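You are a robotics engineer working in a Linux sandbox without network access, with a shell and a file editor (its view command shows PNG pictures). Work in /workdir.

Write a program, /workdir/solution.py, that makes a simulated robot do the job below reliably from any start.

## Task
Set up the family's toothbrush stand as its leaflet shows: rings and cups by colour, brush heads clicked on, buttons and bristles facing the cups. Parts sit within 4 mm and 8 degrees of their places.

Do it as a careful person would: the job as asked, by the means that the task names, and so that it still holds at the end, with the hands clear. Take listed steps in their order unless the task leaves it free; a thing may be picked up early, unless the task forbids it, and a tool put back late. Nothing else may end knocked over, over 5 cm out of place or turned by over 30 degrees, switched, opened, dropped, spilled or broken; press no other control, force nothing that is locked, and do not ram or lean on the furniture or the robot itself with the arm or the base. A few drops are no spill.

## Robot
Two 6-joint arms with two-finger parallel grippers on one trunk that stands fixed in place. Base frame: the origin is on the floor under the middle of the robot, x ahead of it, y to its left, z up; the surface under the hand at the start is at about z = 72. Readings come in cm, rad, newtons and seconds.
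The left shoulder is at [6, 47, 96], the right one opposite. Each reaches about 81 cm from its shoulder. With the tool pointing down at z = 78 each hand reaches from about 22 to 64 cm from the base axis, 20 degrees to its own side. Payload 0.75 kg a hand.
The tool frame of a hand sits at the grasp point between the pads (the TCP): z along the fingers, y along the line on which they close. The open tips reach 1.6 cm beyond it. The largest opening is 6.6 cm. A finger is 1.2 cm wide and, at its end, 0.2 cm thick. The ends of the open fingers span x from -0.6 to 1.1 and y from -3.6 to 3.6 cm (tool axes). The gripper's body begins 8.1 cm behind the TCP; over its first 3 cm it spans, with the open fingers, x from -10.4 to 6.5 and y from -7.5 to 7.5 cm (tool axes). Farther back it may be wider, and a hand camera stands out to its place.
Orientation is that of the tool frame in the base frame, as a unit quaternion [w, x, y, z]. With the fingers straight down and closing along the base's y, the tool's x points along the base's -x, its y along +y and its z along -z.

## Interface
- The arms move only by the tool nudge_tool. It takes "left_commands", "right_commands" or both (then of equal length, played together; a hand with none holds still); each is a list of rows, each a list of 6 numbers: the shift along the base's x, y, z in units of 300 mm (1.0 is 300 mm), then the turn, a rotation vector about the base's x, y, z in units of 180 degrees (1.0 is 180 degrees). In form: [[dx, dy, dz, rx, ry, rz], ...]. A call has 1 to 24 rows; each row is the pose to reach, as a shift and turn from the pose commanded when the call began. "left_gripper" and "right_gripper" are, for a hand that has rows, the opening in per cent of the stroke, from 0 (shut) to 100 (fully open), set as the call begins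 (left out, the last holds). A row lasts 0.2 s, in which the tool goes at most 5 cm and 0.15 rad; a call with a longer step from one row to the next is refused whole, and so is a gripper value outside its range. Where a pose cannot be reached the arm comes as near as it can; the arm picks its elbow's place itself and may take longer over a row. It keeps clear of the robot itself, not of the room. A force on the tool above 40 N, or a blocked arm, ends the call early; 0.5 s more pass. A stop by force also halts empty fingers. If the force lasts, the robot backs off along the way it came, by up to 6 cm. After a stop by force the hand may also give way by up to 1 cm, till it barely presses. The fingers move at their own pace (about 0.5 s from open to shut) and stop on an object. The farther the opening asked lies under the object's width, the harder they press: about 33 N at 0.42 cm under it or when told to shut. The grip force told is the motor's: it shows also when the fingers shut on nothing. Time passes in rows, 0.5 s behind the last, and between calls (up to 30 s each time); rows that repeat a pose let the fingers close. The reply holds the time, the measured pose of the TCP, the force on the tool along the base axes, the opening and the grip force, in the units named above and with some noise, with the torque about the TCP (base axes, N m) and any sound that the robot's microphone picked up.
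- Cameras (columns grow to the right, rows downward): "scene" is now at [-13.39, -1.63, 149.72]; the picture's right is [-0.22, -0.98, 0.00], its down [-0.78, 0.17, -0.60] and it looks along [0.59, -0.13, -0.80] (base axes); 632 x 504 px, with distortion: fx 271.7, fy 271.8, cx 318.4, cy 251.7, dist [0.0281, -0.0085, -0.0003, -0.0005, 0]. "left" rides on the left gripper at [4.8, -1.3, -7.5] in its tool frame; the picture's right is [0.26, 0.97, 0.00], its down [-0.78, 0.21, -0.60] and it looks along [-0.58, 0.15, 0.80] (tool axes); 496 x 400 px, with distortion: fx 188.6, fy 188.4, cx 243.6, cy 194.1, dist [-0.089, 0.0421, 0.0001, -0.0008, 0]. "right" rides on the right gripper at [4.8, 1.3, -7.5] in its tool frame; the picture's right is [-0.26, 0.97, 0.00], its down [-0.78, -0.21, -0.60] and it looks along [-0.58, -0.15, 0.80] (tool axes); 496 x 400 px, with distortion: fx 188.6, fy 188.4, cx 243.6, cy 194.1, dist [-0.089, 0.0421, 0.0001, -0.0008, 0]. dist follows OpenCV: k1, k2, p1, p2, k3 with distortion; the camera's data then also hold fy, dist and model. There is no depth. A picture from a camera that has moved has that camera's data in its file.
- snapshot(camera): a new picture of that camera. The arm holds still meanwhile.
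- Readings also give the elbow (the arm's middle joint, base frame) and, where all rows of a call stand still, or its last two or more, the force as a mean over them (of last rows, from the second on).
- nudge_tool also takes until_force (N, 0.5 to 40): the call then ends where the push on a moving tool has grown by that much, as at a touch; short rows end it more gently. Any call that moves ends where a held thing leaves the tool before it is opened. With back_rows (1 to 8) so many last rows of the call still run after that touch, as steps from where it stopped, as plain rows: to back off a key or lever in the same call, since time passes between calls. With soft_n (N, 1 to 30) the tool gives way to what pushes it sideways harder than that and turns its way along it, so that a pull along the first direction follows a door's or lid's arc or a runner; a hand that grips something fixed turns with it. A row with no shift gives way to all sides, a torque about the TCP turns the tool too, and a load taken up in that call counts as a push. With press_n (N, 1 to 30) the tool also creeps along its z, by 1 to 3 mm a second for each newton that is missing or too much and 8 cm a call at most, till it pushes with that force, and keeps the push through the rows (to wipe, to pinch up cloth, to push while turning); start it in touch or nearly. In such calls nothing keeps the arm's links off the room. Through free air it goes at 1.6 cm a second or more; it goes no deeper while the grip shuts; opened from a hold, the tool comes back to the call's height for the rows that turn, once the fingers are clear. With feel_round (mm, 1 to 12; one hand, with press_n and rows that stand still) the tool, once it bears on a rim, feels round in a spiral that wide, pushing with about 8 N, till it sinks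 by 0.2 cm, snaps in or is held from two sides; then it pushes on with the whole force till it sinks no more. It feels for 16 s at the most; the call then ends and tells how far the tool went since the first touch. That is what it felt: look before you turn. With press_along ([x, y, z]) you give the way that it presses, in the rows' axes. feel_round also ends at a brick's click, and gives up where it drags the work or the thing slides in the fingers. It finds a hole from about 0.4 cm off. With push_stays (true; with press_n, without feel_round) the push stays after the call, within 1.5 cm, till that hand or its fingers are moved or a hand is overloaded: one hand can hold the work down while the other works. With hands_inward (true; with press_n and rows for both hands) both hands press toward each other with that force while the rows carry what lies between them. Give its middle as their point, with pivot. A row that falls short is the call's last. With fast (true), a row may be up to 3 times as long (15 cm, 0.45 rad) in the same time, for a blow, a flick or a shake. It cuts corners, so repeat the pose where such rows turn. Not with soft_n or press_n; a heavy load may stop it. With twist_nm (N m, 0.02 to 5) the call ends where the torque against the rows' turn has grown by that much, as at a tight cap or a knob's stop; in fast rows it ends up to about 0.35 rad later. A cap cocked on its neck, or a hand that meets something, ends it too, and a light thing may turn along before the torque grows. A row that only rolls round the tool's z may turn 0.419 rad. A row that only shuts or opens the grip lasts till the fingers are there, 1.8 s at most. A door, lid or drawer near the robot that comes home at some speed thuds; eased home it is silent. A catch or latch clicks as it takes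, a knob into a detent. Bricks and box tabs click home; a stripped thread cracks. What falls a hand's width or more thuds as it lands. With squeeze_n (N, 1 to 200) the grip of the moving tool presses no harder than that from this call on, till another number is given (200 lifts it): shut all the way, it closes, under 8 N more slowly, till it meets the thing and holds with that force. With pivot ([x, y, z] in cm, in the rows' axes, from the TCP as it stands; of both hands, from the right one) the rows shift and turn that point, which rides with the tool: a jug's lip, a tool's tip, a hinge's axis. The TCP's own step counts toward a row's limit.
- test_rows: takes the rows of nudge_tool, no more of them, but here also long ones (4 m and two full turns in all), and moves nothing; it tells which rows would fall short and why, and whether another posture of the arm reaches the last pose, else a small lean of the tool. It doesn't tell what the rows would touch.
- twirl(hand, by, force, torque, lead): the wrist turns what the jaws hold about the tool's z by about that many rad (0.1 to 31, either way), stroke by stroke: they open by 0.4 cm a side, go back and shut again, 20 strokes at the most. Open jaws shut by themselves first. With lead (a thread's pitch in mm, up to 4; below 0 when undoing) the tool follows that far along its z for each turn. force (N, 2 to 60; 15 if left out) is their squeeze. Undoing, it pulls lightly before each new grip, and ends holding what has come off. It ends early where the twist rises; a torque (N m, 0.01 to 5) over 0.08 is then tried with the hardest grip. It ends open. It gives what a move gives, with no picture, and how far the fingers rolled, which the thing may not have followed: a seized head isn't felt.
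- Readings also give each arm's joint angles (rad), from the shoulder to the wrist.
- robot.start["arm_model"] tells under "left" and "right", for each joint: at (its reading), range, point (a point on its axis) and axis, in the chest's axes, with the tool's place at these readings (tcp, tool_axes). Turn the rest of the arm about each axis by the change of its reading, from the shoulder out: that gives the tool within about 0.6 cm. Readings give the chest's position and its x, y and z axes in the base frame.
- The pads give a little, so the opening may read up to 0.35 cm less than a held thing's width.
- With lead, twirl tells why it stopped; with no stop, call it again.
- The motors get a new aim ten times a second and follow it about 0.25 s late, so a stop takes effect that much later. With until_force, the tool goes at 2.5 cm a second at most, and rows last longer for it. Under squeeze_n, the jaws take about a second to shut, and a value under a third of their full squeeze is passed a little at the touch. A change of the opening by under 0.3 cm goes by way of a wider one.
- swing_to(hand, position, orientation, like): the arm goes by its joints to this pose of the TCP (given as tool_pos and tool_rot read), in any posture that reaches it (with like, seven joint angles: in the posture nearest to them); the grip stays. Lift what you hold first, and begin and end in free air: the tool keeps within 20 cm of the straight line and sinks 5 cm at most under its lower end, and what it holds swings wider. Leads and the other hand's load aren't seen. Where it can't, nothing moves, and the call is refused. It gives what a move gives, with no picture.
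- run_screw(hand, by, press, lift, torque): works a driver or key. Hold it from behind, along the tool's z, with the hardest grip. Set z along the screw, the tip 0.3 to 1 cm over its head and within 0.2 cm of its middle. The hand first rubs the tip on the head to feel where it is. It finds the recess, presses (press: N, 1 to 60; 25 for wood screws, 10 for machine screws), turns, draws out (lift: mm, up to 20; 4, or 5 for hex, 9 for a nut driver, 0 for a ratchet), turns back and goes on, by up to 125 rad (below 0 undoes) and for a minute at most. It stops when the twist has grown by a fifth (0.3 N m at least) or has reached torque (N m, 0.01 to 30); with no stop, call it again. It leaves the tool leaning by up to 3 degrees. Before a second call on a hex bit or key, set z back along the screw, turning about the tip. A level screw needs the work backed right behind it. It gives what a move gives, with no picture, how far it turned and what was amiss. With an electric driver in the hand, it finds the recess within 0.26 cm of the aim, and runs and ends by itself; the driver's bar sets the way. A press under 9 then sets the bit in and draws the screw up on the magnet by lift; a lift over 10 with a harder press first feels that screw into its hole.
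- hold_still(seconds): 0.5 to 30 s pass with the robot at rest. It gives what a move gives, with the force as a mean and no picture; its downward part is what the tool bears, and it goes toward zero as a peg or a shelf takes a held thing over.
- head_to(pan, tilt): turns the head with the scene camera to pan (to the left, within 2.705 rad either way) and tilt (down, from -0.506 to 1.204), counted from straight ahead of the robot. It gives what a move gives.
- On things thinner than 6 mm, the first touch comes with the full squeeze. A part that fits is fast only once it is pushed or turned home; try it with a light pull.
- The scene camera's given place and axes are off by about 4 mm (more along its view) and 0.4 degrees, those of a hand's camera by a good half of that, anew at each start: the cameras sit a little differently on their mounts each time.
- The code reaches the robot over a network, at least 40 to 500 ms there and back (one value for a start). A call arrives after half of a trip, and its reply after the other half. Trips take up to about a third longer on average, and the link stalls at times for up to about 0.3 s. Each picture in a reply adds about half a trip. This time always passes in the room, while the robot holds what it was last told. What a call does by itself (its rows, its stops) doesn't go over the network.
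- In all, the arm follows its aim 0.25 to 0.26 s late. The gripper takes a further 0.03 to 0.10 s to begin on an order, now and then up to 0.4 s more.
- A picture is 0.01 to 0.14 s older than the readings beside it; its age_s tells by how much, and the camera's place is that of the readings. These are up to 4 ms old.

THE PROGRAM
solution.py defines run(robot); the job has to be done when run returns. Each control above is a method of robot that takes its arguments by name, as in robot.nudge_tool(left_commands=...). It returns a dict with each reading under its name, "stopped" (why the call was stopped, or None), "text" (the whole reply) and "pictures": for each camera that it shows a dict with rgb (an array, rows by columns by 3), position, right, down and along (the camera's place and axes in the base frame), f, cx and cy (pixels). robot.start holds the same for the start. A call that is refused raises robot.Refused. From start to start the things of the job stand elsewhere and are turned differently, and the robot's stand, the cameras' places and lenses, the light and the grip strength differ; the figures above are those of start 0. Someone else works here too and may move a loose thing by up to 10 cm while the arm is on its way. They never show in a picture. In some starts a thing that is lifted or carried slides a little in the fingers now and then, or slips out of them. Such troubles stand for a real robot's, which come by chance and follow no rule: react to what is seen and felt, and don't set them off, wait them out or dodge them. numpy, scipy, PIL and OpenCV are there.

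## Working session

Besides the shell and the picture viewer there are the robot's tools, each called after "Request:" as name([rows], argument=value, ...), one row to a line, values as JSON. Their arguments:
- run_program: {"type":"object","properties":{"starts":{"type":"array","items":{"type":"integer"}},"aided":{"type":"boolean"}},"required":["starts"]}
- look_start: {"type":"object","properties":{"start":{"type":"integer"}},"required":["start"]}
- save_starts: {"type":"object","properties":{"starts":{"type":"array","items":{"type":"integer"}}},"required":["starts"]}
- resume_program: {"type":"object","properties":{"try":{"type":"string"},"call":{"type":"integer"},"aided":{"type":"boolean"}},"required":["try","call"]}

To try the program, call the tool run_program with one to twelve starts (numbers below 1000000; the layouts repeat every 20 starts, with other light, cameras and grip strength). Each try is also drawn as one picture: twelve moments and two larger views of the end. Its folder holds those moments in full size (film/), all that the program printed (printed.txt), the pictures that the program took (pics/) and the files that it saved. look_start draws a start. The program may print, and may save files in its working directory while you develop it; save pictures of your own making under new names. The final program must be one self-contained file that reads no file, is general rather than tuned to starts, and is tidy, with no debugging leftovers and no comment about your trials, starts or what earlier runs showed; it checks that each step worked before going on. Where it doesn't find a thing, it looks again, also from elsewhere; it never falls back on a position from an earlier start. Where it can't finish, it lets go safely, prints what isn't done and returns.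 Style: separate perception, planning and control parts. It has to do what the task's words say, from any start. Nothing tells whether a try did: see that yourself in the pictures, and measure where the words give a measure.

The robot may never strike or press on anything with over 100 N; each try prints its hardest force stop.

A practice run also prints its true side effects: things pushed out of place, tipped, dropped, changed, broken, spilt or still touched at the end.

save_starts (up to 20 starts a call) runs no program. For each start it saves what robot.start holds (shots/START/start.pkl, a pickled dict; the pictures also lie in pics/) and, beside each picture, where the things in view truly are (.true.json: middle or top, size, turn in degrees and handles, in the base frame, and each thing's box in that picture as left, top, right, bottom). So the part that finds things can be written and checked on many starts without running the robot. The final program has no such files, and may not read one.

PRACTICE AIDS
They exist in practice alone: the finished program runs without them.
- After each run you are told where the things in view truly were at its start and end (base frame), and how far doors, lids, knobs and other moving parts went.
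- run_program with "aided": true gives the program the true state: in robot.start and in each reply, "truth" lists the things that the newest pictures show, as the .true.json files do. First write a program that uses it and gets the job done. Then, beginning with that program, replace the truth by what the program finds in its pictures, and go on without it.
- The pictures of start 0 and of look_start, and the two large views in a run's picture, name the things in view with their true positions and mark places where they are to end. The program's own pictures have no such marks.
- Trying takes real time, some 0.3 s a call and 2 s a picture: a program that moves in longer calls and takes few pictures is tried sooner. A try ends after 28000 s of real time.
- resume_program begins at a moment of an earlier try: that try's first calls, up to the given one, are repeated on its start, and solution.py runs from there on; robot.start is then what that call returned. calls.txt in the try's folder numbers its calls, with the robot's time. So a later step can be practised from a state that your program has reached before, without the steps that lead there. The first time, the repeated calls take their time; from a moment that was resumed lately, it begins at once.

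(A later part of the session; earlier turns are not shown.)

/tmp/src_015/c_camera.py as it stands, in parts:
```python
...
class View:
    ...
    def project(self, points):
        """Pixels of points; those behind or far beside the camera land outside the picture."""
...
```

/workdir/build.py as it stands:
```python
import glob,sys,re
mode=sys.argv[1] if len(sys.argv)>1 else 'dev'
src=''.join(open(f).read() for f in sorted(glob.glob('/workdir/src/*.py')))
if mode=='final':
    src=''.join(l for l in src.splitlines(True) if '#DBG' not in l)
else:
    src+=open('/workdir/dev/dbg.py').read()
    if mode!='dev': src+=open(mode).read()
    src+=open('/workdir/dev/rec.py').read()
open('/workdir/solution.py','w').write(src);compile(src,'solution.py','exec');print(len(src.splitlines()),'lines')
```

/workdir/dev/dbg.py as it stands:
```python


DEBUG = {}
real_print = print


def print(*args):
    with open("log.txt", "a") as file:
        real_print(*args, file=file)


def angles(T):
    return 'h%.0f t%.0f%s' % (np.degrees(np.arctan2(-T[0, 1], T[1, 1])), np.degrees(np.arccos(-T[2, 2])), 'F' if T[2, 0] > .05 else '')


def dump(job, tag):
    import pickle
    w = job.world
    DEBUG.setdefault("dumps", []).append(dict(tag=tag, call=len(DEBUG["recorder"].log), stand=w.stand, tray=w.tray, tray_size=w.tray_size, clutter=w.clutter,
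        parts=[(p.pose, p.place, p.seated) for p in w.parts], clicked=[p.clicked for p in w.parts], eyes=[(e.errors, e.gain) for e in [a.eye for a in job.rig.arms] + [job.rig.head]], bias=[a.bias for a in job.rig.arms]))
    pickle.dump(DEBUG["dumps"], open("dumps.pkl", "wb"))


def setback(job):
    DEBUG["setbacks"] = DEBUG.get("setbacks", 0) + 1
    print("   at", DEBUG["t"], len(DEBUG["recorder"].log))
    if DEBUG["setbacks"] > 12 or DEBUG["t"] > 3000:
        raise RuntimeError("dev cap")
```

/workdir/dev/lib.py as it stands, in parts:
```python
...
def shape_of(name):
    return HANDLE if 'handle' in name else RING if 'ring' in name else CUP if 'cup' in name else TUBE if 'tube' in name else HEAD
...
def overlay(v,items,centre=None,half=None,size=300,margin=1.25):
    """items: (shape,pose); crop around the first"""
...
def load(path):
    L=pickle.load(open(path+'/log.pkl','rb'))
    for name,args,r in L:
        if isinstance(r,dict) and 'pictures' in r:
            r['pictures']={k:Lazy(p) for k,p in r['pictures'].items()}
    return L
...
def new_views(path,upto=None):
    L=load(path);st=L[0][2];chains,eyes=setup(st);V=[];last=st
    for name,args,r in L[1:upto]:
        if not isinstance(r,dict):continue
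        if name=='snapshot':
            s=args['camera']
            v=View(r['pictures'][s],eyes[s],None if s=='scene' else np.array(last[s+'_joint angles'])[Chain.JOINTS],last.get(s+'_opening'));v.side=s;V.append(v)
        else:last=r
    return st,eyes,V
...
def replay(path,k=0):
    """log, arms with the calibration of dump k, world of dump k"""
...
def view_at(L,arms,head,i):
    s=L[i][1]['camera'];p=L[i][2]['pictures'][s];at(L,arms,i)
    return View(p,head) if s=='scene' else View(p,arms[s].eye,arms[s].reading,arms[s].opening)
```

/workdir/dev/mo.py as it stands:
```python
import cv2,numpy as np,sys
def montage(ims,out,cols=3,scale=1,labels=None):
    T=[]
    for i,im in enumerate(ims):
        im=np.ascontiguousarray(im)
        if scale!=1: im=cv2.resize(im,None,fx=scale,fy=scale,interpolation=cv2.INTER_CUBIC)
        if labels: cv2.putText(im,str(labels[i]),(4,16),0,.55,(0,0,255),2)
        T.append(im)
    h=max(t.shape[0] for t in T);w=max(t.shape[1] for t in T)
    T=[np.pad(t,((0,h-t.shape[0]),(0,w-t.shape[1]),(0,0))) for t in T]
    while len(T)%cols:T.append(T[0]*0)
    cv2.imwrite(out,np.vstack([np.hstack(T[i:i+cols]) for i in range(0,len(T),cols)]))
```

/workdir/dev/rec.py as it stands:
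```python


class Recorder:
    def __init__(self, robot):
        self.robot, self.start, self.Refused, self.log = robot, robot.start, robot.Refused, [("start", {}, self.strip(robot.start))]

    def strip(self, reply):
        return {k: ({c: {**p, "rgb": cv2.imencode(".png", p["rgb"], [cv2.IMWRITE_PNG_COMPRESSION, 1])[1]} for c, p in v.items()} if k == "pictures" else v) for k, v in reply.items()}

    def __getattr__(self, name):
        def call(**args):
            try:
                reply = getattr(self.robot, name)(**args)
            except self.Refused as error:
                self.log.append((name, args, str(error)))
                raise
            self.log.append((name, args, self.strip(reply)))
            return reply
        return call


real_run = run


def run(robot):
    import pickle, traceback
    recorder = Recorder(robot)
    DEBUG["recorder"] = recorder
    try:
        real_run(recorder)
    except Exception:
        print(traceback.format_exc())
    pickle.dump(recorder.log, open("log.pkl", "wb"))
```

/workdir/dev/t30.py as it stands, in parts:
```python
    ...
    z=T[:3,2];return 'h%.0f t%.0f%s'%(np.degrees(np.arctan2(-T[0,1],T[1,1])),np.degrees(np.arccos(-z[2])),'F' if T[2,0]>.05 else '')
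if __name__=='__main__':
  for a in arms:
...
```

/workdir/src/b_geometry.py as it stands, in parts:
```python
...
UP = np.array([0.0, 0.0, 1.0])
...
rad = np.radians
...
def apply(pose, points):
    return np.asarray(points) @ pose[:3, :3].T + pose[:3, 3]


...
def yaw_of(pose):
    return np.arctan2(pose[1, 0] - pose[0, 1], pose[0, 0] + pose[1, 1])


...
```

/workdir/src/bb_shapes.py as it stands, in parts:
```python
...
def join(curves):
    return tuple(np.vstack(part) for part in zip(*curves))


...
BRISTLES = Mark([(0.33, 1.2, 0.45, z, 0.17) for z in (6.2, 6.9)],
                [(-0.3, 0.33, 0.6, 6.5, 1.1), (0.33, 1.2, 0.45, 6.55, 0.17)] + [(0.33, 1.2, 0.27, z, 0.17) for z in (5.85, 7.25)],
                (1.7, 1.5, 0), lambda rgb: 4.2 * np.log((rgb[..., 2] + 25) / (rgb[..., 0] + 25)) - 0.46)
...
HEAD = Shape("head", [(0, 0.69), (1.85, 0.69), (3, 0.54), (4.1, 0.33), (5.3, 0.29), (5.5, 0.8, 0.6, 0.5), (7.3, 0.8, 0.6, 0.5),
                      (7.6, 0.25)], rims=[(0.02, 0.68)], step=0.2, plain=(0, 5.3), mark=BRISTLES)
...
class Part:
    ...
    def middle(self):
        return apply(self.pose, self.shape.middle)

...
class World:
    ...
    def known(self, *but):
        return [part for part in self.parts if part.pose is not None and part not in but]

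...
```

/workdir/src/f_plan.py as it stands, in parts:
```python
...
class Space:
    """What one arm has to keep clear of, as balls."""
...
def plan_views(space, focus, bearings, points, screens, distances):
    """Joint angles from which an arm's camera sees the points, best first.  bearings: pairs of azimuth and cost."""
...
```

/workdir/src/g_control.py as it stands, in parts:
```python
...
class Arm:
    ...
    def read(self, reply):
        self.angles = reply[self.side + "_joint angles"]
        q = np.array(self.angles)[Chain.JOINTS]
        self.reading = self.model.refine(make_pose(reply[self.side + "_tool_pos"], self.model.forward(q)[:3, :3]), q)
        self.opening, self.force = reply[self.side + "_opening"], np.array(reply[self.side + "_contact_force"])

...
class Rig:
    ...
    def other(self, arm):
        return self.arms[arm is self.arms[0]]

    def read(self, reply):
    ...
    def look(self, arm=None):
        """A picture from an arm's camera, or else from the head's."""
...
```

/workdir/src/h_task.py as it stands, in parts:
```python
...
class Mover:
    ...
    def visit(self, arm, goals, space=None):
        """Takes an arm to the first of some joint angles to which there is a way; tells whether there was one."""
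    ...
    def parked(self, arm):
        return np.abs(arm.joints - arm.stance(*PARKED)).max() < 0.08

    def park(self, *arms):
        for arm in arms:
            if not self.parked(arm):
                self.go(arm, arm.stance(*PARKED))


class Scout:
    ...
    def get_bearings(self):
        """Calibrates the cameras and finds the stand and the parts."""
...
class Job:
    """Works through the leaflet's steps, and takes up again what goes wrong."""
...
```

Request:
run_program(starts=[0,1,7], aided=true)

```text
start 0: the program ran to its end; ended at 624 s after 310 calls; force stops 0; side effects: none; picture: runs/017_start0/film.png
truly, at the start (base frame, cm): toothbrush handle middle [57.5, 22.0, 80.1], turned -65.0 degrees; blue name ring middle [27.2, -0.8, 73.0], turned -31.0 degrees; blue rinsing cup middle [42.8, -25.4, 76.8], turned -102.0 degrees; toothbrush handle middle [57.5, -20.5, 80.1], turned -130.0 degrees; pink name ring middle [25.7, 8.6, 72.4], turned 111.0 degrees; pink rinsing cup middle [29.2, 19.7, 76.8], turned -80.0 degrees; toothbrush handle middle [52.0, 27.2, 80.1], turned -105.0 degrees; green name ring middle [26.7, -6.8, 72.4], turned 157.0 degrees; green rinsing cup middle [38.7, 24.5, 76.8], turned 154.0 degrees; toothbrush handle middle [52.0, -25.2, 80.1], turned -35.0 degrees; yellow name ring middle [33.9, 3.0, 73.3], turned 28.0 degrees; yellow rinsing cup middle [32.3, -13.6, 76.8], turned 99.0 degrees; orange toothpaste tube middle [39.5, -17.1, 79.2], turned -4.0 degrees; brush head middle [38.3, 11.6, 76.7], turned -120.0 degrees; brush head middle [38.3, 4.4, 76.7], turned -70.0 degrees; brush head middle [38.4, -2.7, 76.7], turned -40.0 degrees
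truly, at the end (base frame, cm): toothbrush handle middle [57.2, 6.1, 80.7], turned -93.0 degrees; blue name ring middle [27.2, -0.8, 73.0], turned -30.0 degrees; blue rinsing cup middle [42.8, -25.4, 76.8], turned -102.0 degrees; toothbrush handle middle [57.5, -20.5, 80.1], turned -130.0 degrees; pink name ring middle [57.2, 6.2, 85.7], turned -106.0 degrees; pink rinsing cup middle [29.2, 19.7, 76.8], turned -80.0 degrees; toothbrush handle middle [52.0, 27.2, 80.1], turned -105.0 degrees; green name ring middle [26.7, -6.8, 72.4], turned 157.0 degrees; green rinsing cup middle [38.7, 24.5, 76.8], turned 154.0 degrees; toothbrush handle middle [52.0, -25.2, 80.1], turned -35.0 degrees; yellow name ring middle [33.9, 3.0, 73.3], turned 28.0 degrees; yellow rinsing cup middle [32.3, -13.6, 76.8], turned 99.0 degrees; orange toothpaste tube middle [39.5, -17.1, 79.2], turned -4.0 degrees; brush head middle [38.3, 11.6, 76.7], turned -120.0 degrees; brush head middle [56.9, 6.2, 90.0], turned -88.0 degrees; brush head middle [38.4, -2.7, 76.7], turned -40.0 degrees

start 1: the program ran to its end; ended at 1571 s after 941 calls; force stops 1, the hardest at 40 N; side effects: none; picture: runs/017_start1/film.png
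truly, at the start (base frame, cm): toothbrush handle middle [57.5, 22.0, 80.1], turned -65.0 degrees; blue name ring middle [34.4, -4.9, 73.3], turned -125.0 degrees; blue rinsing cup middle [42.5, -23.5, 76.8], turned -90.0 degrees; toothbrush handle middle [57.5, -20.5, 80.1], turned -130.0 degrees; pink name ring middle [29.7, 8.5, 73.3], turned -126.0 degrees; pink rinsing cup middle [30.4, 22.8, 76.8], turned -71.0 degrees; toothbrush handle middle [52.0, 27.2, 80.1], turned -105.0 degrees; green name ring middle [28.8, -9.5, 73.3], turned -170.0 degrees; green rinsing cup middle [44.9, 25.0, 76.8], turned -26.0 degrees; toothbrush handle middle [52.0, -25.2, 80.1], turned -35.0 degrees; yellow name ring middle [34.0, 3.2, 73.3], turned -37.0 degrees; yellow rinsing cup middle [31.3, -20.0, 76.8], turned 98.0 degrees; orange toothpaste tube middle [47.9, -33.9, 78.3], turned 92.0 degrees; brush head middle [38.3, 11.6, 76.7], turned -120.0 degrees; brush head middle [38.3, 4.4, 76.7], turned -70.0 degrees; brush head middle [38.4, -2.7, 76.7], turned -40.0 degrees
truly, at the end (base frame, cm): toothbrush handle middle [40.4, -1.0, 74.2], turned -180.0 degrees; blue name ring middle [34.4, -4.9, 73.3], turned -125.0 degrees; blue rinsing cup middle [42.5, -23.5, 76.8], turned -90.0 degrees; toothbrush handle middle [57.5, -20.5, 80.1], turned -130.0 degrees; pink name ring middle [40.4, -7.1, 74.1], turned 0.0 degrees; pink rinsing cup middle [30.4, 22.8, 76.8], turned -72.0 degrees; toothbrush handle middle [57.1, 6.2, 80.7], turned -88.0 degrees; green name ring middle [28.8, -9.5, 73.3], turned -170.0 degrees; green rinsing cup middle [44.9, 25.0, 76.8], turned -26.0 degrees; toothbrush handle middle [52.0, -25.2, 80.1], turned -35.0 degrees; yellow name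 ring middle [34.0, 3.2, 73.3], turned -37.0 degrees; yellow rinsing cup middle [31.3, -20.0, 76.8], turned 98.0 degrees; orange toothpaste tube middle [47.9, -33.9, 78.3], turned 92.0 degrees; brush head middle [38.3, 11.6, 76.7], turned -120.0 degrees; brush head middle [40.4, -10.4, 74.0], turned 0.0 degrees; brush head middle [38.3, -2.7, 76.7], turned -33.0 degrees

start 7: the program ran to its end; ended at 938 s after 441 calls; force stops 0; side effects: none; picture: runs/017_start7/film.png
truly, at the start (base frame, cm): toothbrush handle middle [62.5, 27.0, 80.1], turned -65.0 degrees; blue name ring middle [31.4, 5.3, 72.4], turned -58.0 degrees; blue rinsing cup middle [50.5, -20.2, 76.8], turned 174.0 degrees; toothbrush handle middle [62.5, -15.5, 80.1], turned -130.0 degrees; pink name ring middle [39.1, 13.4, 73.3], turned 39.0 degrees; pink rinsing cup middle [37.5, 23.5, 76.8], turned -90.0 degrees; toothbrush handle middle [57.0, 32.2, 80.1], turned -105.0 degrees; green name ring middle [30.9, -7.6, 72.4], turned -65.0 degrees; green rinsing cup middle [45.8, 25.1, 76.8], turned -163.0 degrees; toothbrush handle middle [57.0, -20.2, 80.1], turned -35.0 degrees; yellow name ring middle [36.5, 9.0, 73.3], turned -90.0 degrees; yellow rinsing cup middle [33.4, -17.8, 76.8], turned 90.0 degrees; orange toothpaste tube middle [41.8, -20.8, 79.2], turned 135.0 degrees; brush head middle [43.3, 16.6, 76.7], turned -120.0 degrees; brush head middle [43.3, 9.4, 76.7], turned -70.0 degrees; brush head middle [43.4, 2.3, 76.7], turned -40.0 degrees
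truly, at the end (base frame, cm): toothbrush handle middle [40.4, 31.9, 80.1], turned 40.0 degrees; blue name ring middle [31.4, 5.3, 72.4], turned -58.0 degrees; blue rinsing cup middle [50.5, -20.2, 76.8], turned 174.0 degrees; toothbrush handle middle [62.5, -15.5, 80.1], turned -130.0 degrees; pink name ring middle [40.4, 31.9, 85.1], turned 128.0 degrees; pink rinsing cup middle [37.5, 23.5, 76.8], turned -90.0 degrees; toothbrush handle middle [57.0, 32.2, 80.1], turned -105.0 degrees; green name ring middle [30.9, -7.6, 72.4], turned -65.0 degrees; green rinsing cup middle [45.8, 25.1, 76.8], turned -163.0 degrees; toothbrush handle middle [57.0, -20.2, 80.1], turned -35.0 degrees; yellow name ring middle [36.5, 9.0, 73.3], turned -90.0 degrees; yellow rinsing cup middle [33.4, -17.8, 76.8], turned 90.0 degrees; orange toothpaste tube middle [41.8, -20.8, 79.2], turned 135.0 degrees; brush head middle [43.3, 16.6, 76.7], turned -120.0 degrees; brush head middle [40.6, 31.8, 89.5], turned 67.0 degrees; brush head middle [43.3, 2.3, 76.7], turned -40.0 degrees
```

```bash
cd /workdir; for s in 0 1 7; do echo == $s; grep -v "cand\|glide\|goal fit\|held\|at grasp" runs/017_start$s/log.txt | cut -c1-170 | head -64; done
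```

```text
== 0
stand 0.34776348 0.4252143384216892
   presence riB:3
handle 1 left final 3.2 h14 t35 h-10 t35 59.4 41
   presence riB:3
   presence riB:5
   seen 0.57 n 189 [-0.07  0.05  0.11] lean 0.6 101.7 49
   gripped 2.46 2.46 [-0.   0.9  0.2] 52
   hover aside 0.14 above 0.12 lean 0.0 turn -0.4 129.1 63
   down [ 0.4 -0.1 -0.6] [-1.7  0.5  0.4] 137.9 68
   seat handle 0.51 mark 0.78 n 597 fronts 2 aside 0.06 above -0.19 lean 0.2 turn 0.5 161.7 81
pink ring 1 left final 2.3 h170 t25 h-40 t25 161.7 81
   presence riB:8/5
   presence riB:6/5
   seen 0.79 n 83 [ 0.03 -0.1   0.01] lean 0.1 184.3 91
   gripped 2.3 2.32 [-0.2  0.1 -0.6] 94
   hover aside 0.22 above 0.38 lean 0.8 turn 0.0 219.5 106
   down [ 0.5 -1.  -2. ] [-4.   3.6  1.3] 227.6 109
   seat handle 0.53 mark 0.84 n 478 fronts 2 aside 0.13 above -0.02 lean 0.3 turn -1.0 251.3 122
   seat pink ring 0.56 mark 0.00 n 301 fronts 2 aside 0.02 above -0.07 lean 1.2 turn 0.0 251.3 122
head 1 left final 0.6 h-12 t35 h-30 t35 251.3 122
   seen 0.58 n 64 [ 0.03 -0.05 -0.04] lean 0.1 267.4 132
   gripped 1.23 1.38 [-0.2  0.4 -0.7] 135
   hover aside 0.06 above 0.39 lean 0.6 turn 0.1 296.2 146
   down [ 2.1 -0.5  3. ] [ 1.4 -1.1  1.4] 304.8 151
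   seat handle 0.50 mark 0.84 n 467 fronts 2 aside 0.29 above -0.07 lean 0.7 turn -1.6 327.7 163
   seat pink ring 0.54 mark 0.00 n 320 fronts 2 aside 0.04 above -0.05 lean 2.2 turn 0.0 327.7 163
   seat head 0.66 mark 0.89 n 257 fronts 2 aside 0.04 above 0.35 lean 2.1 turn 0.4 327.7 163
adjust head 1 left 0.3 by -0.4 h-39 t35 327.7 163
   presence riB:5
   presence riB:5
   seen 0.59 n 63 [ 0.52 -0.08  0.02] lean 0.2 344.1 172
Setback: the head has moved.
   at 344.1 172
adjust head 1 left 0.5 by -0.4 h-19 t42 344.1 172
   presence riB:5
   presence riB:5
   seen 0.68 n 64 [0.06 0.09 0.04] lean 1.1 360.1 183
   gripped 1.19 1.38 [ 0.4  1.2 -1.5] 186
   press 4 [-0.5  1.3 -2.7] [ 2.7 -1.7  4.5] [-0.  0.  8. -7. -5.  4.] False
   press 8 [-1.4  1.7 -4.4] [-0.1  0.6  8.5] [ -2.  -1.  14.   4. -11.  -9.] False
   SOUND snap
   press 12 [-2.3  2.3 -9.4] [-1.2  2.  11.6] [ -2.   7.  13.   8.  -7. -10.] True
   seat handle 0.43 mark 0.91 n 198 fronts 2 aside 0.19 above -0.21 lean 0.7 turn -0.8 386.9 198
   seat pink ring 0.56 mark 0.00 n 136 fronts 2 aside 0.04 above 0.07 lean 2.1 turn 0.0 386.9 198
   seat head 0.67 mark 0.75 n 128 fronts 2 aside 0.06 above -0.19 lean 0.3 turn -0.3 386.9 198
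EXPERIMENT twist head
   presence riB:5
   presence riB:5
   seen 0.55 n 63 [ 0.06 -0.12 -0.01] lean 0.3 402.4 207
   gripped 1.24 1.38 [-0.4 -1.2 -0.4] 210
   seat handle 0.50 mark 0.96 n 182 fronts 2 aside 0.69 above -0.08 lean 3.2 turn 14.0 432.0 220
   seat pink ring 0.58 mark 0.00 n 135 fronts 2 aside 0.22 above 0.07 lean 2.2 turn 0.0 432.0 220
   seat head 0.70 mark 0.57 n 129 fronts 2 aside 0.25 above -0.04 lean 0.3 turn 23.3 432.0 220
EXPERIMENT repair
adjust handle 1 left 11.3 by -18.6 h-66 t58 432.0 220
   presence riB:2
   presence riB:2
   seen 0.17 n 98 [-0.42 -0.03  0.06] lean 0.8 458.1 232
Setback: the handle isn't where it was.
   at 458.1 232
   presence riB:2
adjust handle 1 left 11.3 by -18.6 h-66 t58 531.5 275
   presence riB:2
   presence riB:3
== 1
stand 0.39311686 0.4754020126416194
   presence riY:4
handle 1 left final 3.1 h14 t35 h-9 t35 53.0 41
   presence riY:4
   presence riY:4
   seen 0.57 n 190 [-0.01  0.05  0.09] lean 1.0 93.8 49
   gripped 2.5 2.46 [2.4 0.1 0.9] 52
   hover aside 0.12 above -0.21 lean 0.3 turn 0.0 119.6 63
   down [-0.1 -0.3 -0.8] [-1.4  1.   0.3] 127.0 68
   seat handle 0.52 mark 0.79 n 606 fronts 2 aside 0.10 above -0.15 lean 0.8 turn -0.9 147.8 81
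pink ring 1 left final 3.4 h60 t22 h-39 t25 147.8 81
   seen 0.78 n 82 [-0.12 -0.07  0.01] lean 5.1 160.0 88
   gripped 2.19 2.32 [-0.3  0.  -0.5] 91
   hover aside 0.40 above -0.17 lean 0.5 turn 0.0 191.3 103
   hover aside 0.22 above 0.28 lean 0.1 turn 0.0 193.7 106
   down [-0.3  0.3  0.2] [-5.7  5.3 -1.4] 201.2 109
   seat handle 0.53 mark 0.86 n 451 fronts 2 aside 0.07 above -0.12 lean 0.7 turn -0.5 222.8 122
   seat pink ring 0.57 mark 0.00 n 304 fronts 2 aside 0.03 above -0.05 lean 1.9 turn 0.0 222.8 122
head 1 left final 0.5 h-10 t35 h-29 t35 222.8 122
   seen 0.67 n 64 [-0.13 -0.   -0.05] lean 0.2 236.9 132
   gripped 1.27 1.38 [ 1.3  0.  -0.5] 135
   hover aside 0.26 above 0.02 lean 2.4 turn -0.2 262.2 145
   hover aside 0.10 above -0.09 lean 0.3 turn 0.0 265.0 148
   again [ 1.2 -1.8  5.6] [ 0.8 -0.3  2.6]
   down [ 2.7 -2.1  2.8] [ 1.8 -2.2  0.4] 272.9 154
   seat handle 0.51 mark 0.87 n 473 fronts 2 aside 0.16 above -0.16 lean 0.8 turn -0.1 293.0 166
   seat pink ring 0.59 mark 0.00 n 306 fronts 2 aside 0.04 above -0.06 lean 1.4 turn 0.0 293.0 166
   seat head 0.55 mark 0.22 n 255 fronts 2 aside 0.05 above 0.16 lean 3.6 turn 0.4 293.0 166
head 1 left final 7.1 h21 t60 h-99 t58 293.0 166
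   seen 0.49 n 65 [ 0.01  0.37 -0.07] lean 2.2 313.5 173
   gripped 1.17 1.38 [-0.1 -0.3  0.2] 176
   hover aside 0.23 above -0.06 lean 0.4 turn 0.3 352.1 190
   down [ 1.7 -1.5  0.3] [-8.5  4.9  1.3] 359.4 195
   seat handle 0.50 mark 0.82 n 426 fronts 2 aside 0.12 above -0.03 lean 1.3 turn 0.0 387.8 209
   seat pink ring 0.59 mark 0.00 n 279 fronts 2 aside 0.07 above -0.02 lean 0.9 turn 0.0 387.8 209
   seat head 0.55 mark 0.73 n 257 fronts 2 aside 0.06 above 0.11 lean 1.6 turn -109.7 387.8 209
head 1 left final 4.9 h-89 t58 h21 t58 387.8 209
   presence riY:3
   presence riY:3
   seen 0.60 n 65 [-0.11 -0.59 -0.15] lean 5.6 412.2 220
Setback: the head has moved.
   at 412.2 220
head 1 left final 5.0 h-99 t55 h11 t50 412.2 220
   presence riY:3
   presence riY:3
   seen 0.54 n 62 [-0.11 -0.13 -0.08] lean 2.2 427.6 230
   gripped 1.03 1.38 [-0.2 -0.6 -1.1] 234
   hover aside 0.21 above 0.30 lean 5.2 turn 0.3 463.8 248
   hover aside 0.12 above 0.30 lean 2.7 turn -0.1 467.2 251
   hover aside 0.23 above 0.05 lean 1.5 turn -0.1 469.8 254
   again [ 5.3 -0.4 17.4] [-4.2  4.9  8.8]
   hover aside 0.41 above -0.31 lean 0.7 turn 0.1 479.6 263
   hover aside 0.64 above 0.44 lean 0.6 turn -0.0 481.9 266
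   hover aside 0.43 above -0.08 lean 1.0 turn 0.2 484.5 269
   hover aside 0.17 above 0.53 lean 2.2 turn 0.2 486.8 272
   again [ 3.  -2.8 18.9] [-3.2  4.1  9.2]
   hover aside 0.50 above -0.64 lean 0.7 turn -0.2 498.5 282
   hover aside 0.35 above 0.24 lean 0.7 turn 0.0 500.9 285
   hover aside 0.59 above -0.19 lean 0.8 turn -0.1 503.0 288
   hover aside 0.51 above 0.65 lean 0.6 turn 0.2 505.4 291
   again [ 6.4 -1.4 18.8] [-3.3  5.1  7.3]
   hover aside 0.42 above 0.00 lean 0.5 turn 0.1 516.9 301
   hover aside 0.42 above 0.44 lean 0.5 turn -0.0 519.2 304
   hover aside 0.43 above -0.16 lean 0.4 turn 0.0 521.5 307
== 7
stand 0.36978465 0.45764391847436153
   presence riB:2
handle 1 left final 3.4 h13 t35 h-10 t35 55.8 41
   seen 0.59 n 189 [0.01 0.04 0.15] lean 0.4 99.4 50
   gripped 2.49 2.46 [-0.2 -0.5  0.3] 53
   hover aside 0.22 above -0.30 lean 0.5 turn -0.2 126.5 64
   again [ 8.7 -3.7 20.5] [-1.   0.9  7.3]
   hover aside 0.16 above -0.64 lean 1.7 turn 0.5 137.0 73
   hover aside 0.11 above -0.21 lean 0.4 turn -0.2 139.8 76
   again [ 6.9 -2.8 20. ] [ 3.6 -2.  11.4]
   hover aside 0.51 above -0.04 lean 2.4 turn 0.4 150.6 85
   hover aside 0.14 above -0.25 lean 0.3 turn 0.1 153.4 88
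   down [-0.4  0.2  2.2] [-0.6  0.6 -0.6] 161.1 93
   seat handle 0.54 mark 0.79 n 614 fronts 2 aside 0.03 above -0.12 lean 0.8 turn 1.0 188.7 109
pink ring 1 left final 2.6 h10 t35 h-30 t35 188.7 109
   seen 0.78 n 83 [-0.01  0.02  0.04] lean 0.3 199.8 116
   gripped 2.29 2.32 [ 0.3 -0.  -0.2] 119
   hover aside 0.50 above -0.13 lean 0.9 turn 0.0 229.9 131
   hover aside 0.23 above -0.71 lean 0.8 turn 0.0 232.7 134
   hover aside 0.29 above -0.04 lean 0.7 turn 0.0 235.2 137
   down [-1.8  0.2 -0.1] [-0.6  0.1 -0.8] 243.1 140
   seat handle 0.54 mark 0.90 n 428 fronts 2 aside 0.23 above -0.04 lean 1.3 turn 0.9 262.4 151
   seat pink ring 0.58 mark 0.00 n 297 fronts 2 aside 0.01 above -0.06 lean 1.8 turn 0.0 262.4 151
head 1 left final 0.7 h-3 t42 h-20 t42 262.4 151
   seen 0.55 n 64 [ 0.07  0.04 -0.01] lean 0.2 277.7 161
   gripped 1.21 1.38 [-0.7 -0.4 -1.5] 164
   hover aside 0.46 above -0.31 lean 1.1 turn 0.1 306.9 175
   hover aside 0.26 above -0.54 lean 0.7 turn -0.1 309.6 178
   hover aside 0.18 above -0.26 lean 0.5 turn 0.1 312.1 181
   again [ 1.9 -2.4  7. ] [ 2.3 -0.5  1.3]
   down [ 3.7 -3.1  4.4] [ 1.2 -1.2  0.2] 320.8 187
   seat handle 0.53 mark 0.93 n 467 fronts 2 aside 0.18 above -0.07 lean 1.0 turn 4.8 340.9 199
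   seat pink ring 0.62 mark 0.00 n 315 fronts 2 aside 0.05 above -0.09 lean 0.5 turn 0.0 340.9 199
   seat head 0.63 mark 0.58 n 257 fronts 2 aside 0.01 above 0.32 lean 4.5 turn 6.1 340.9 199
adjust handle 1 left 8.6 by -4.8 h-65 t58 340.9 199
   presence riY:5
   seen 0.55 n 100 [-0.27 -0.01  0.01] lean 0.5 365.7 210
   gripped 2.51 2.54 [ 0.4 -2.5  2.1] 214
   seat handle 0.58 mark 0.92 n 214 fronts 2 aside 0.13 above -0.09 lean 1.0 turn -3.5 396.3 224
   seat pink ring 0.66 mark 0.00 n 149 fronts 2 aside 0.08 above -0.02 lean 1.1 turn 0.0 396.3 224
   seat head 0.47 mark 0.66 n 130 fronts 2 aside 0.05 above 0.21 lean 1.4 turn -5.7 396.3 224
adjust head 1 left 0.6 by 5.7 h-15 t42 396.3 224
   seen 0.50 n 64 [-0.7   0.32  0.02] lean 0.2 408.4 233
Setback: the head has moved.
   at 408.4 233
adjust head 1 left 0.5 by 5.7 h-15 t42 408.4 233
   seen 0.53 n 64 [-0.35  0.05  0.04] lean 0.2 422.6 244
   gripped 1.24 1.38 [ 0.2 -1.  -0.2] 247
   press 4 [-0.8  0.8 -2.5] [-0.2 -0.8  4.8] [-0.  1.  6. -1. -3. -2.] False
   press 8 [-1.7  1.4 -5.7] [ 0.1 -0.7  8. ] [ -0.   5.   5.   3.   1. -12.] False
   press 12 [-2.7  0.7 -7.5] [-1.3  0.  10.9] [ -0.   6.   7.  10.  -1. -13.] False
   press 15 [ -4.1   1.6 -10.1] [ 1.1 -1.6 13.2] [ -0.   7.  13.  12.  -1. -11.] False
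   SOUND snap
   press 18 [ -4.5   0.9 -10.4] [-0.8  0.4 17.1] [  1.   6.  15.  11.  -4. -12.] True
   seat handle 0.53 mark 0.89 n 170 fronts 2 aside 0.17 above 0.09 lean 1.7 turn -1.4 462.3 266
   seat pink ring 0.62 mark 0.00 n 92 fronts 2 aside 0.03 above -0.03 lean 1.9 turn 0.0 462.3 266
   seat head 0.67 mark 0.35 n 128 fronts 2 aside 0.10 above -0.12 lean 0.7 turn 5.5 462.3 266
adjust handle 1 left 7.8 by -2.1 h-61 t58 462.3 266
   presence riY:5
   presence riY:5
   seen 0.52 n 115 [-0.27  0.31  0.11] lean 0.6 484.7 277
   gripped 2.49 2.54 [ 0.3 -0.4  2.4] 281
   seat handle 0.52 mark 0.93 n 209 fronts 2 aside 0.19 above -0.12 lean 1.4 turn -0.0 514.3 291
   seat pink ring 0.62 mark 0.00 n 133 fronts 2 aside 0.21 above 0.13 lean 3.2 turn 0.0 514.3 291
```

```bash
cd /workdir; export OMP_NUM_THREADS=1; cat > dev/t63.py <<'EOF'
# truth of the brush at socket y, when it changes: RUN y i0 i1
exec(open('/workdir/dev/lib.py').read())
L=load(sys.argv[1]);y=float(sys.argv[2]);last=None
for i in range(int(sys.argv[3]),min(len(L),int(sys.argv[4]))):
    r=L[i][2]
    if not isinstance(r,dict) or not r.get('truth'):continue
    T=r['truth'];T=T['things'] if isinstance(T,dict) else T
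    row=' | '.join('%s %.1f %.1f %.1f y%.0f'%(shape_of(t['name']).kind[:2],*t['centre'],t['yaw']) for t in T if abs(t['centre'][1]-y)<3 and t['centre'][0]>53)
    if row!=last and row:print(i,L[i][0][:5],L[i][1].get('camera',''),row)
    last=row or last
EOF
python3 dev/t63.py runs/017_start0 6 60 310; echo; python3 dev/t63.py runs/017_start7 11 90 295; python3 -c "
exec(open('/workdir/dev/lib.py').read())
L=load('runs/017_start0');print(L[163][2]['truth'][:2] if isinstance(L[163][2]['truth'],list) else L[163][2]['truth'])"
```

```text
60 nudge  ha 57.3 6.8 83.8 y-89
63 nudge  ha 57.4 6.8 83.7 y-89
64 nudge  ha 57.2 6.5 83.0 y-89
65 nudge  ha 57.4 6.3 82.8 y-89
66 nudge  ha 57.3 6.2 82.1 y-89
67 nudge  ha 57.3 6.2 80.7 y-89
68 nudge  ha 57.1 6.2 80.7 y-89
99 nudge  ha 57.1 6.2 80.7 y-89 | ri 57.4 6.1 90.3 y-99
101 nudge  ha 57.1 6.2 80.7 y-89 | ri 57.2 6.2 89.7 y-99
102 nudge  ha 57.1 6.2 80.7 y-89 | ri 57.2 6.1 89.7 y-99
106 nudge  ha 57.1 6.2 80.7 y-89 | ri 57.0 6.3 87.3 y-99
107 nudge  ha 57.0 6.2 80.7 y-89 | ri 57.0 6.2 86.1 y-99
108 nudge  ha 57.1 6.2 80.7 y-89 | ri 57.0 6.2 85.8 y-99
109 nudge  ha 57.1 6.2 80.7 y-89 | ri 57.1 6.2 85.7 y-99
138 nudge  ha 57.1 6.2 80.7 y-89 | ri 57.1 6.2 85.7 y-99 | he 56.5 6.8 94.4 y-89
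139 nudge  ha 57.1 6.2 80.7 y-89 | ri 57.1 6.2 85.7 y-99 | he 56.4 6.9 94.1 y-89
141 nudge  ha 57.1 6.2 80.7 y-89 | ri 57.1 6.2 85.7 y-99 | he 56.6 6.8 93.4 y-89
146 nudge  ha 57.1 6.2 80.7 y-89 | ri 57.1 6.2 85.7 y-99 | he 56.7 6.7 93.5 y-89
147 nudge  ha 57.1 6.2 80.7 y-89 | ri 57.1 6.2 85.7 y-99 | he 56.9 6.6 92.5 y-89
148 nudge  ha 57.1 6.2 80.7 y-89 | ri 57.1 6.2 85.7 y-99 | he 56.8 6.5 91.9 y-88
149 nudge  ha 57.1 6.2 80.7 y-89 | ri 57.1 6.2 85.7 y-99 | he 56.8 6.2 91.3 y-89
150 nudge  ha 57.2 6.1 80.7 y-89 | ri 57.2 6.1 85.8 y-99 | he 57.0 6.2 90.9 y-89
151 nudge  ha 57.1 6.2 80.7 y-89 | ri 57.1 6.2 85.7 y-99 | he 56.8 6.3 90.9 y-89
185 nudge  ha 57.1 6.1 80.7 y-89 | ri 57.1 6.0 85.8 y-98 | he 56.8 6.2 90.9 y-89
186 nudge  ha 57.1 6.2 80.7 y-89 | ri 57.1 6.1 85.8 y-98 | he 56.8 6.3 90.7 y-89
187 nudge  ha 57.0 6.2 80.7 y-89 | ri 57.0 6.2 85.8 y-98 | he 56.7 6.3 90.5 y-89
188 nudge  ha 57.0 6.2 80.7 y-89 | ri 56.9 6.2 85.8 y-98 | he 56.6 6.4 90.0 y-89
189 nudge  ha 57.0 6.2 80.8 y-89 | ri 57.0 6.2 85.8 y-99 | he 56.7 6.3 90.1 y-89
190 nudge  ha 57.1 6.1 80.7 y-89 | ri 57.1 6.1 85.7 y-99 | he 56.9 6.2 90.0 y-89
209 nudge  ha 57.2 6.2 80.7 y-89 | ri 57.2 6.1 85.8 y-101 | he 57.0 6.2 90.0 y-89
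210 nudge  ha 57.2 6.2 80.7 y-83 | ri 57.2 6.2 85.8 y-95 | he 57.0 6.3 90.0 y-79
211 nudge  ha 57.2 6.3 80.7 y-75 | ri 57.2 6.3 85.8 y-87 | he 57.0 6.3 90.0 y-69
212 nudge  ha 57.2 6.2 80.7 y-75 | ri 57.2 6.1 85.7 y-87 | he 56.9 6.1 90.0 y-69
299 nudge  ha 57.2 6.2 80.7 y-75 | ri 57.1 6.2 85.7 y-87 | he 56.9 6.1 90.0 y-69
300 nudge  ha 57.1 6.1 80.7 y-93 | ri 57.1 6.2 85.8 y-106 | he 56.9 6.2 90.0 y-88
301 nudge  ha 57.2 6.1 80.7 y-93 | ri 57.2 6.2 85.7 y-106 | he 56.9 6.2 90.0 y-88

90 nudge  ha 62.3 11.5 82.8 y-88
91 nudge  ha 62.1 11.3 81.6 y-88
92 nudge  ha 62.2 11.3 81.1 y-88
93 nudge  ha 62.2 11.2 80.7 y-88
123 nudge  ha 62.2 11.2 80.7 y-88 | ri 62.1 11.4 90.9 y-1
124 nudge  ha 62.2 11.2 80.7 y-88 | ri 62.4 11.2 90.2 y-1
126 nudge  ha 62.2 11.2 80.7 y-88 | ri 62.5 11.1 89.0 y-1
128 nudge  ha 62.2 11.2 80.7 y-88 | ri 62.6 11.1 89.1 y-1
131 nudge  ha 62.2 11.2 80.7 y-88 | ri 62.4 11.2 88.6 y-1
134 nudge  ha 62.2 11.2 80.7 y-88 | ri 62.3 11.4 89.1 y-1
137 nudge  ha 62.2 11.2 80.7 y-88 | ri 62.3 11.4 87.3 y-1
138 nudge  ha 62.1 11.2 80.7 y-88 | ri 62.0 11.2 86.2 y0
139 nudge  ha 62.1 11.2 80.7 y-88 | ri 61.9 11.2 85.8 y0
140 nudge  ha 62.1 11.2 80.7 y-88 | ri 62.1 11.2 85.7 y0
167 nudge  ha 62.1 11.2 80.7 y-88 | ri 62.1 11.2 85.7 y0 | he 62.0 11.6 94.6 y-86
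168 nudge  ha 62.1 11.2 80.7 y-88 | ri 62.1 11.2 85.7 y0 | he 62.1 11.7 94.4 y-86
169 snaps left ha 62.1 11.2 80.7 y-88 | ri 62.1 11.2 85.7 y0 | he 62.0 11.7 94.4 y-86
170 nudge  ha 62.1 11.2 80.7 y-88 | ri 62.1 11.2 85.7 y0 | he 62.2 11.8 92.8 y-86
175 nudge  ha 62.1 11.2 80.7 y-88 | ri 62.1 11.2 85.7 y0 | he 61.8 12.0 92.5 y-86
176 snaps left ha 62.1 11.2 80.7 y-88 | ri 62.1 11.2 85.7 y0 | he 61.8 12.0 92.6 y-86
178 nudge  ha 62.1 11.2 80.7 y-88 | ri 62.1 11.2 85.7 y0 | he 61.7 12.0 92.8 y-86
181 nudge  ha 62.1 11.2 80.7 y-88 | ri 62.1 11.2 85.7 y0 | he 61.8 11.9 93.2 y-86
182 nudge  ha 62.1 11.2 80.7 y-88 | ri 62.1 11.2 85.7 y0 | he 61.9 11.4 92.8 y-86
183 nudge  ha 62.1 11.2 80.7 y-88 | ri 62.1 11.2 85.7 y0 | he 62.0 11.3 92.6 y-86
184 nudge  ha 62.1 11.2 80.7 y-88 | ri 62.1 11.2 85.7 y0 | he 62.0 11.0 91.8 y-86
185 nudge  ha 62.2 11.1 80.7 y-88 | ri 62.2 11.0 85.8 y0 | he 62.0 11.0 91.3 y-86
186 nudge  ha 62.3 11.0 80.7 y-86 | ri 62.5 10.9 85.8 y1 | he 62.1 11.0 91.1 y-86
187 nudge  ha 62.1 11.2 80.7 y-86 | ri 62.1 11.2 85.7 y1 | he 61.6 11.4 91.0 y-86
213 nudge  ha 62.2 11.2 80.7 y-86 | ri 62.3 11.3 85.8 y-2 | he 61.7 11.4 91.1 y-86
214 nudge  ha 62.1 11.2 80.7 y-91 | ri 62.2 11.2 85.8 y-7 | he 61.7 11.4 91.1 y-91
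215 nudge  ha 62.1 11.2 80.7 y-91 | ri 62.1 11.2 85.7 y-7 | he 61.5 11.3 91.0 y-90
246 nudge  ha 62.1 11.2 80.7 y-91 | ri 62.1 11.2 85.8 y-7 | he 61.5 11.3 91.0 y-89
247 nudge  ha 62.1 11.3 80.7 y-91 | ri 62.2 11.4 85.8 y-6 | he 61.6 11.5 91.2 y-83
248 nudge  ha 62.1 11.4 80.7 y-91 | ri 62.1 11.5 85.8 y-6 | he 61.5 11.5 90.9 y-84
249 nudge  ha 62.0 11.4 80.7 y-91 | ri 62.0 11.5 85.8 y-6 | he 61.4 11.6 90.6 y-83
250 nudge  ha 62.0 11.4 80.7 y-91 | ri 61.9 11.5 85.8 y-6 | he 61.3 11.6 90.4 y-83
251 nudge  ha 61.9 11.4 80.7 y-90 | ri 61.8 11.5 85.8 y-6 | he 61.2 11.6 90.2 y-83
252 nudge  ha 61.9 11.4 80.7 y-90 | ri 61.7 11.5 85.8 y-6 | he 61.2 11.6 90.1 y-83
253 nudge  ha 61.9 11.3 80.7 y-90 | ri 61.7 11.4 85.8 y-6 | he 61.2 11.5 90.2 y-83
254 nudge  ha 62.1 11.2 80.7 y-90 | ri 62.2 11.3 85.7 y-5 | he 61.9 11.2 90.1 y-83
280 nudge  ha 62.2 11.2 80.7 y-90 | ri 62.2 11.3 85.8 y-5 | he 61.9 11.2 90.2 y-82
281 nudge  ha 62.1 11.2 80.7 y-92 | ri 62.1 11.2 85.8 y-8 | he 61.8 11.1 90.2 y-85
282 nudge  ha 62.1 11.2 80.7 y-92 | ri 62.1 11.2 85.7 y-8 | he 61.8 11.1 90.1 y-85
[{'name': 'toothbrush handle', 'centre': [57.1, 6.2, 80.7], 'size': [2.6, 2.6, 14.4], 'yaw': -89.0, 'tilt': 0, 'foot_top_z': [73.5, 87.9]}, {'name': 'blue name ring', 'centre': [27.2, -0.8, 73.0], 'size': [2.4, 2.3, 0.9], 'yaw': -30.0, 'tilt': 31, 'foot_top_z': [71.8, 74.2]}]
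```

```bash
cd /workdir; export OMP_NUM_THREADS=1; cat > dev/t64.py <<'EOF'
# frontal close views of seated heads, with the truth
exec(open('/workdir/dev/lib.py').read())
import re
def head_checks(run):
    L,arms,head,w=replay(run);out=[]
    for line in open(run+'/log.txt'):
        if line.startswith('   seat head'):
            k=int(line.split()[-1]);idx=[i for i in range(k) if L[i][0]=='snapshot' and L[i][1]['camera']!='scene'][-2:]
            T=L[idx[-1]][2].get('truth') or []
            H=[t for t in T if 'head' in t['name'] and t['centre'][2]>88]
            if H: out.append((run,k,[view_at(L,arms,head,i) for i in idx],H,[t for t in T if 'handle' in t['name']],line))
    return out
if __name__=='__main__':
  ims=[]
  for run in sys.argv[1:]:
    for _,k,V,H,_,line in head_checks(run)[:4]:
        t=H[0]
        for v in V:
            c=v.project(np.array(t['centre'])+UP*2);half=22*14/np.linalg.norm(v.position-t['centre']-UP*2)*1.6
            im=overlay(v,[],c,half,250);cv2.putText(im,'%s %d y%.0f'%(run[-1],k,t['yaw']+90),(3,14),0,.5,(0,0,255));ims.append(im)
  while len(ims)%6:ims.append(ims[0]*0)
  cv2.imwrite('/tmp/o.png',np.vstack([np.hstack(ims[i:i+6]) for i in range(0,len(ims),6)]))
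EOF
python3 dev/t64.py runs/017_start0 runs/017_start1 runs/017_start7
```

```text
(no output)
```

View /tmp/o.png

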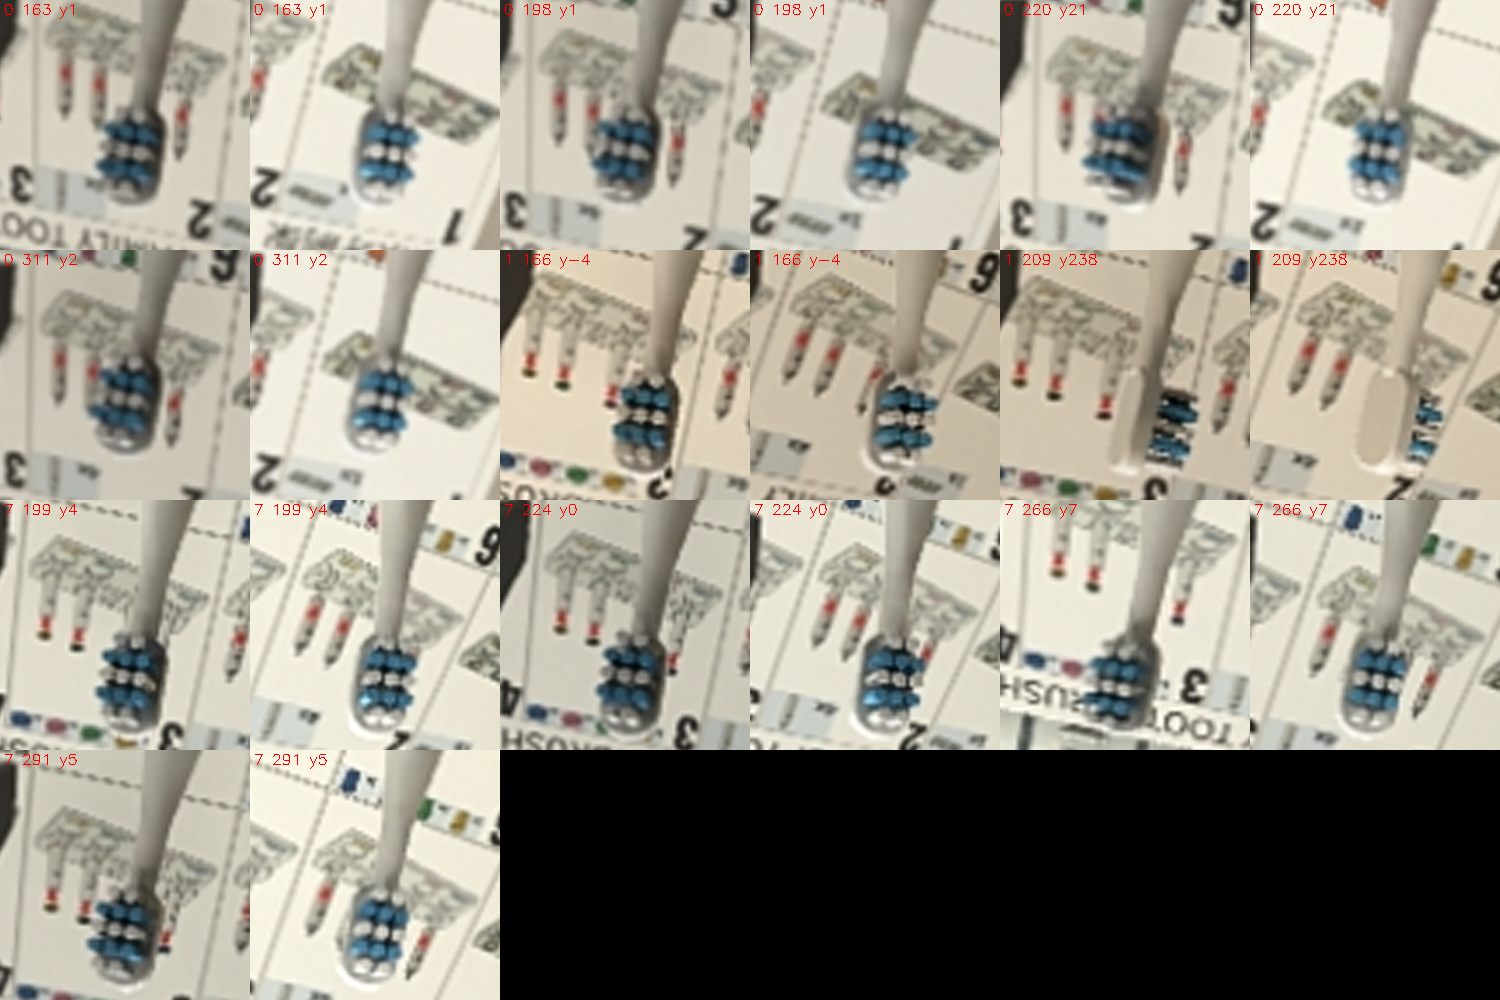

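```bash
cd /workdir
cat > dev/exp22.py <<'EOF'


def run(robot):
    job = Job(robot)
    job.scout.get_bearings()
    world, rig = job.world, job.rig
    for part in sorted([p for p in world.known() if p.shape is HEAD], key=lambda p: -p.middle[1]):
        focus = apply(part.pose, BRISTLES.middle)
        for az, d in ((-14, 10), (0, 10), (14, 10), (14, 14), (0, 14), (-14, 14)):
            options = [(cost + 2.5 * job.mover.parked(arm), arm, q) for arm in rig.arms for cost, q in
                       plan_views(Space(world, arm), focus, [(yaw_of(part.pose) + rad(az + o), abs(o) / 4) for o in (0, -5, 5)], focus[None], world.known(part), (d, d + 1.5))]
            for _, arm, q in sorted(options, key=lambda o: o[0])[:2]:
                job.mover.park(rig.other(arm))
                if job.mover.visit(arm, [q]):
                    job.scout.look(arm)
                    print("VIEW", world.parts.index(part), az, d, arm.side, len(DEBUG["recorder"].log) - 1)
                    break
            else:
                print("NONE", world.parts.index(part), az, d)
EOF
sed -i 's/DEBUG\["setbacks"\] > 12 or DEBUG\["t"\] > 3000/DEBUG["setbacks"] > 7 or DEBUG["t"] > 2200/' dev/dbg.py
python3 build.py dev/exp22.py
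```

```text
2354 lines
```

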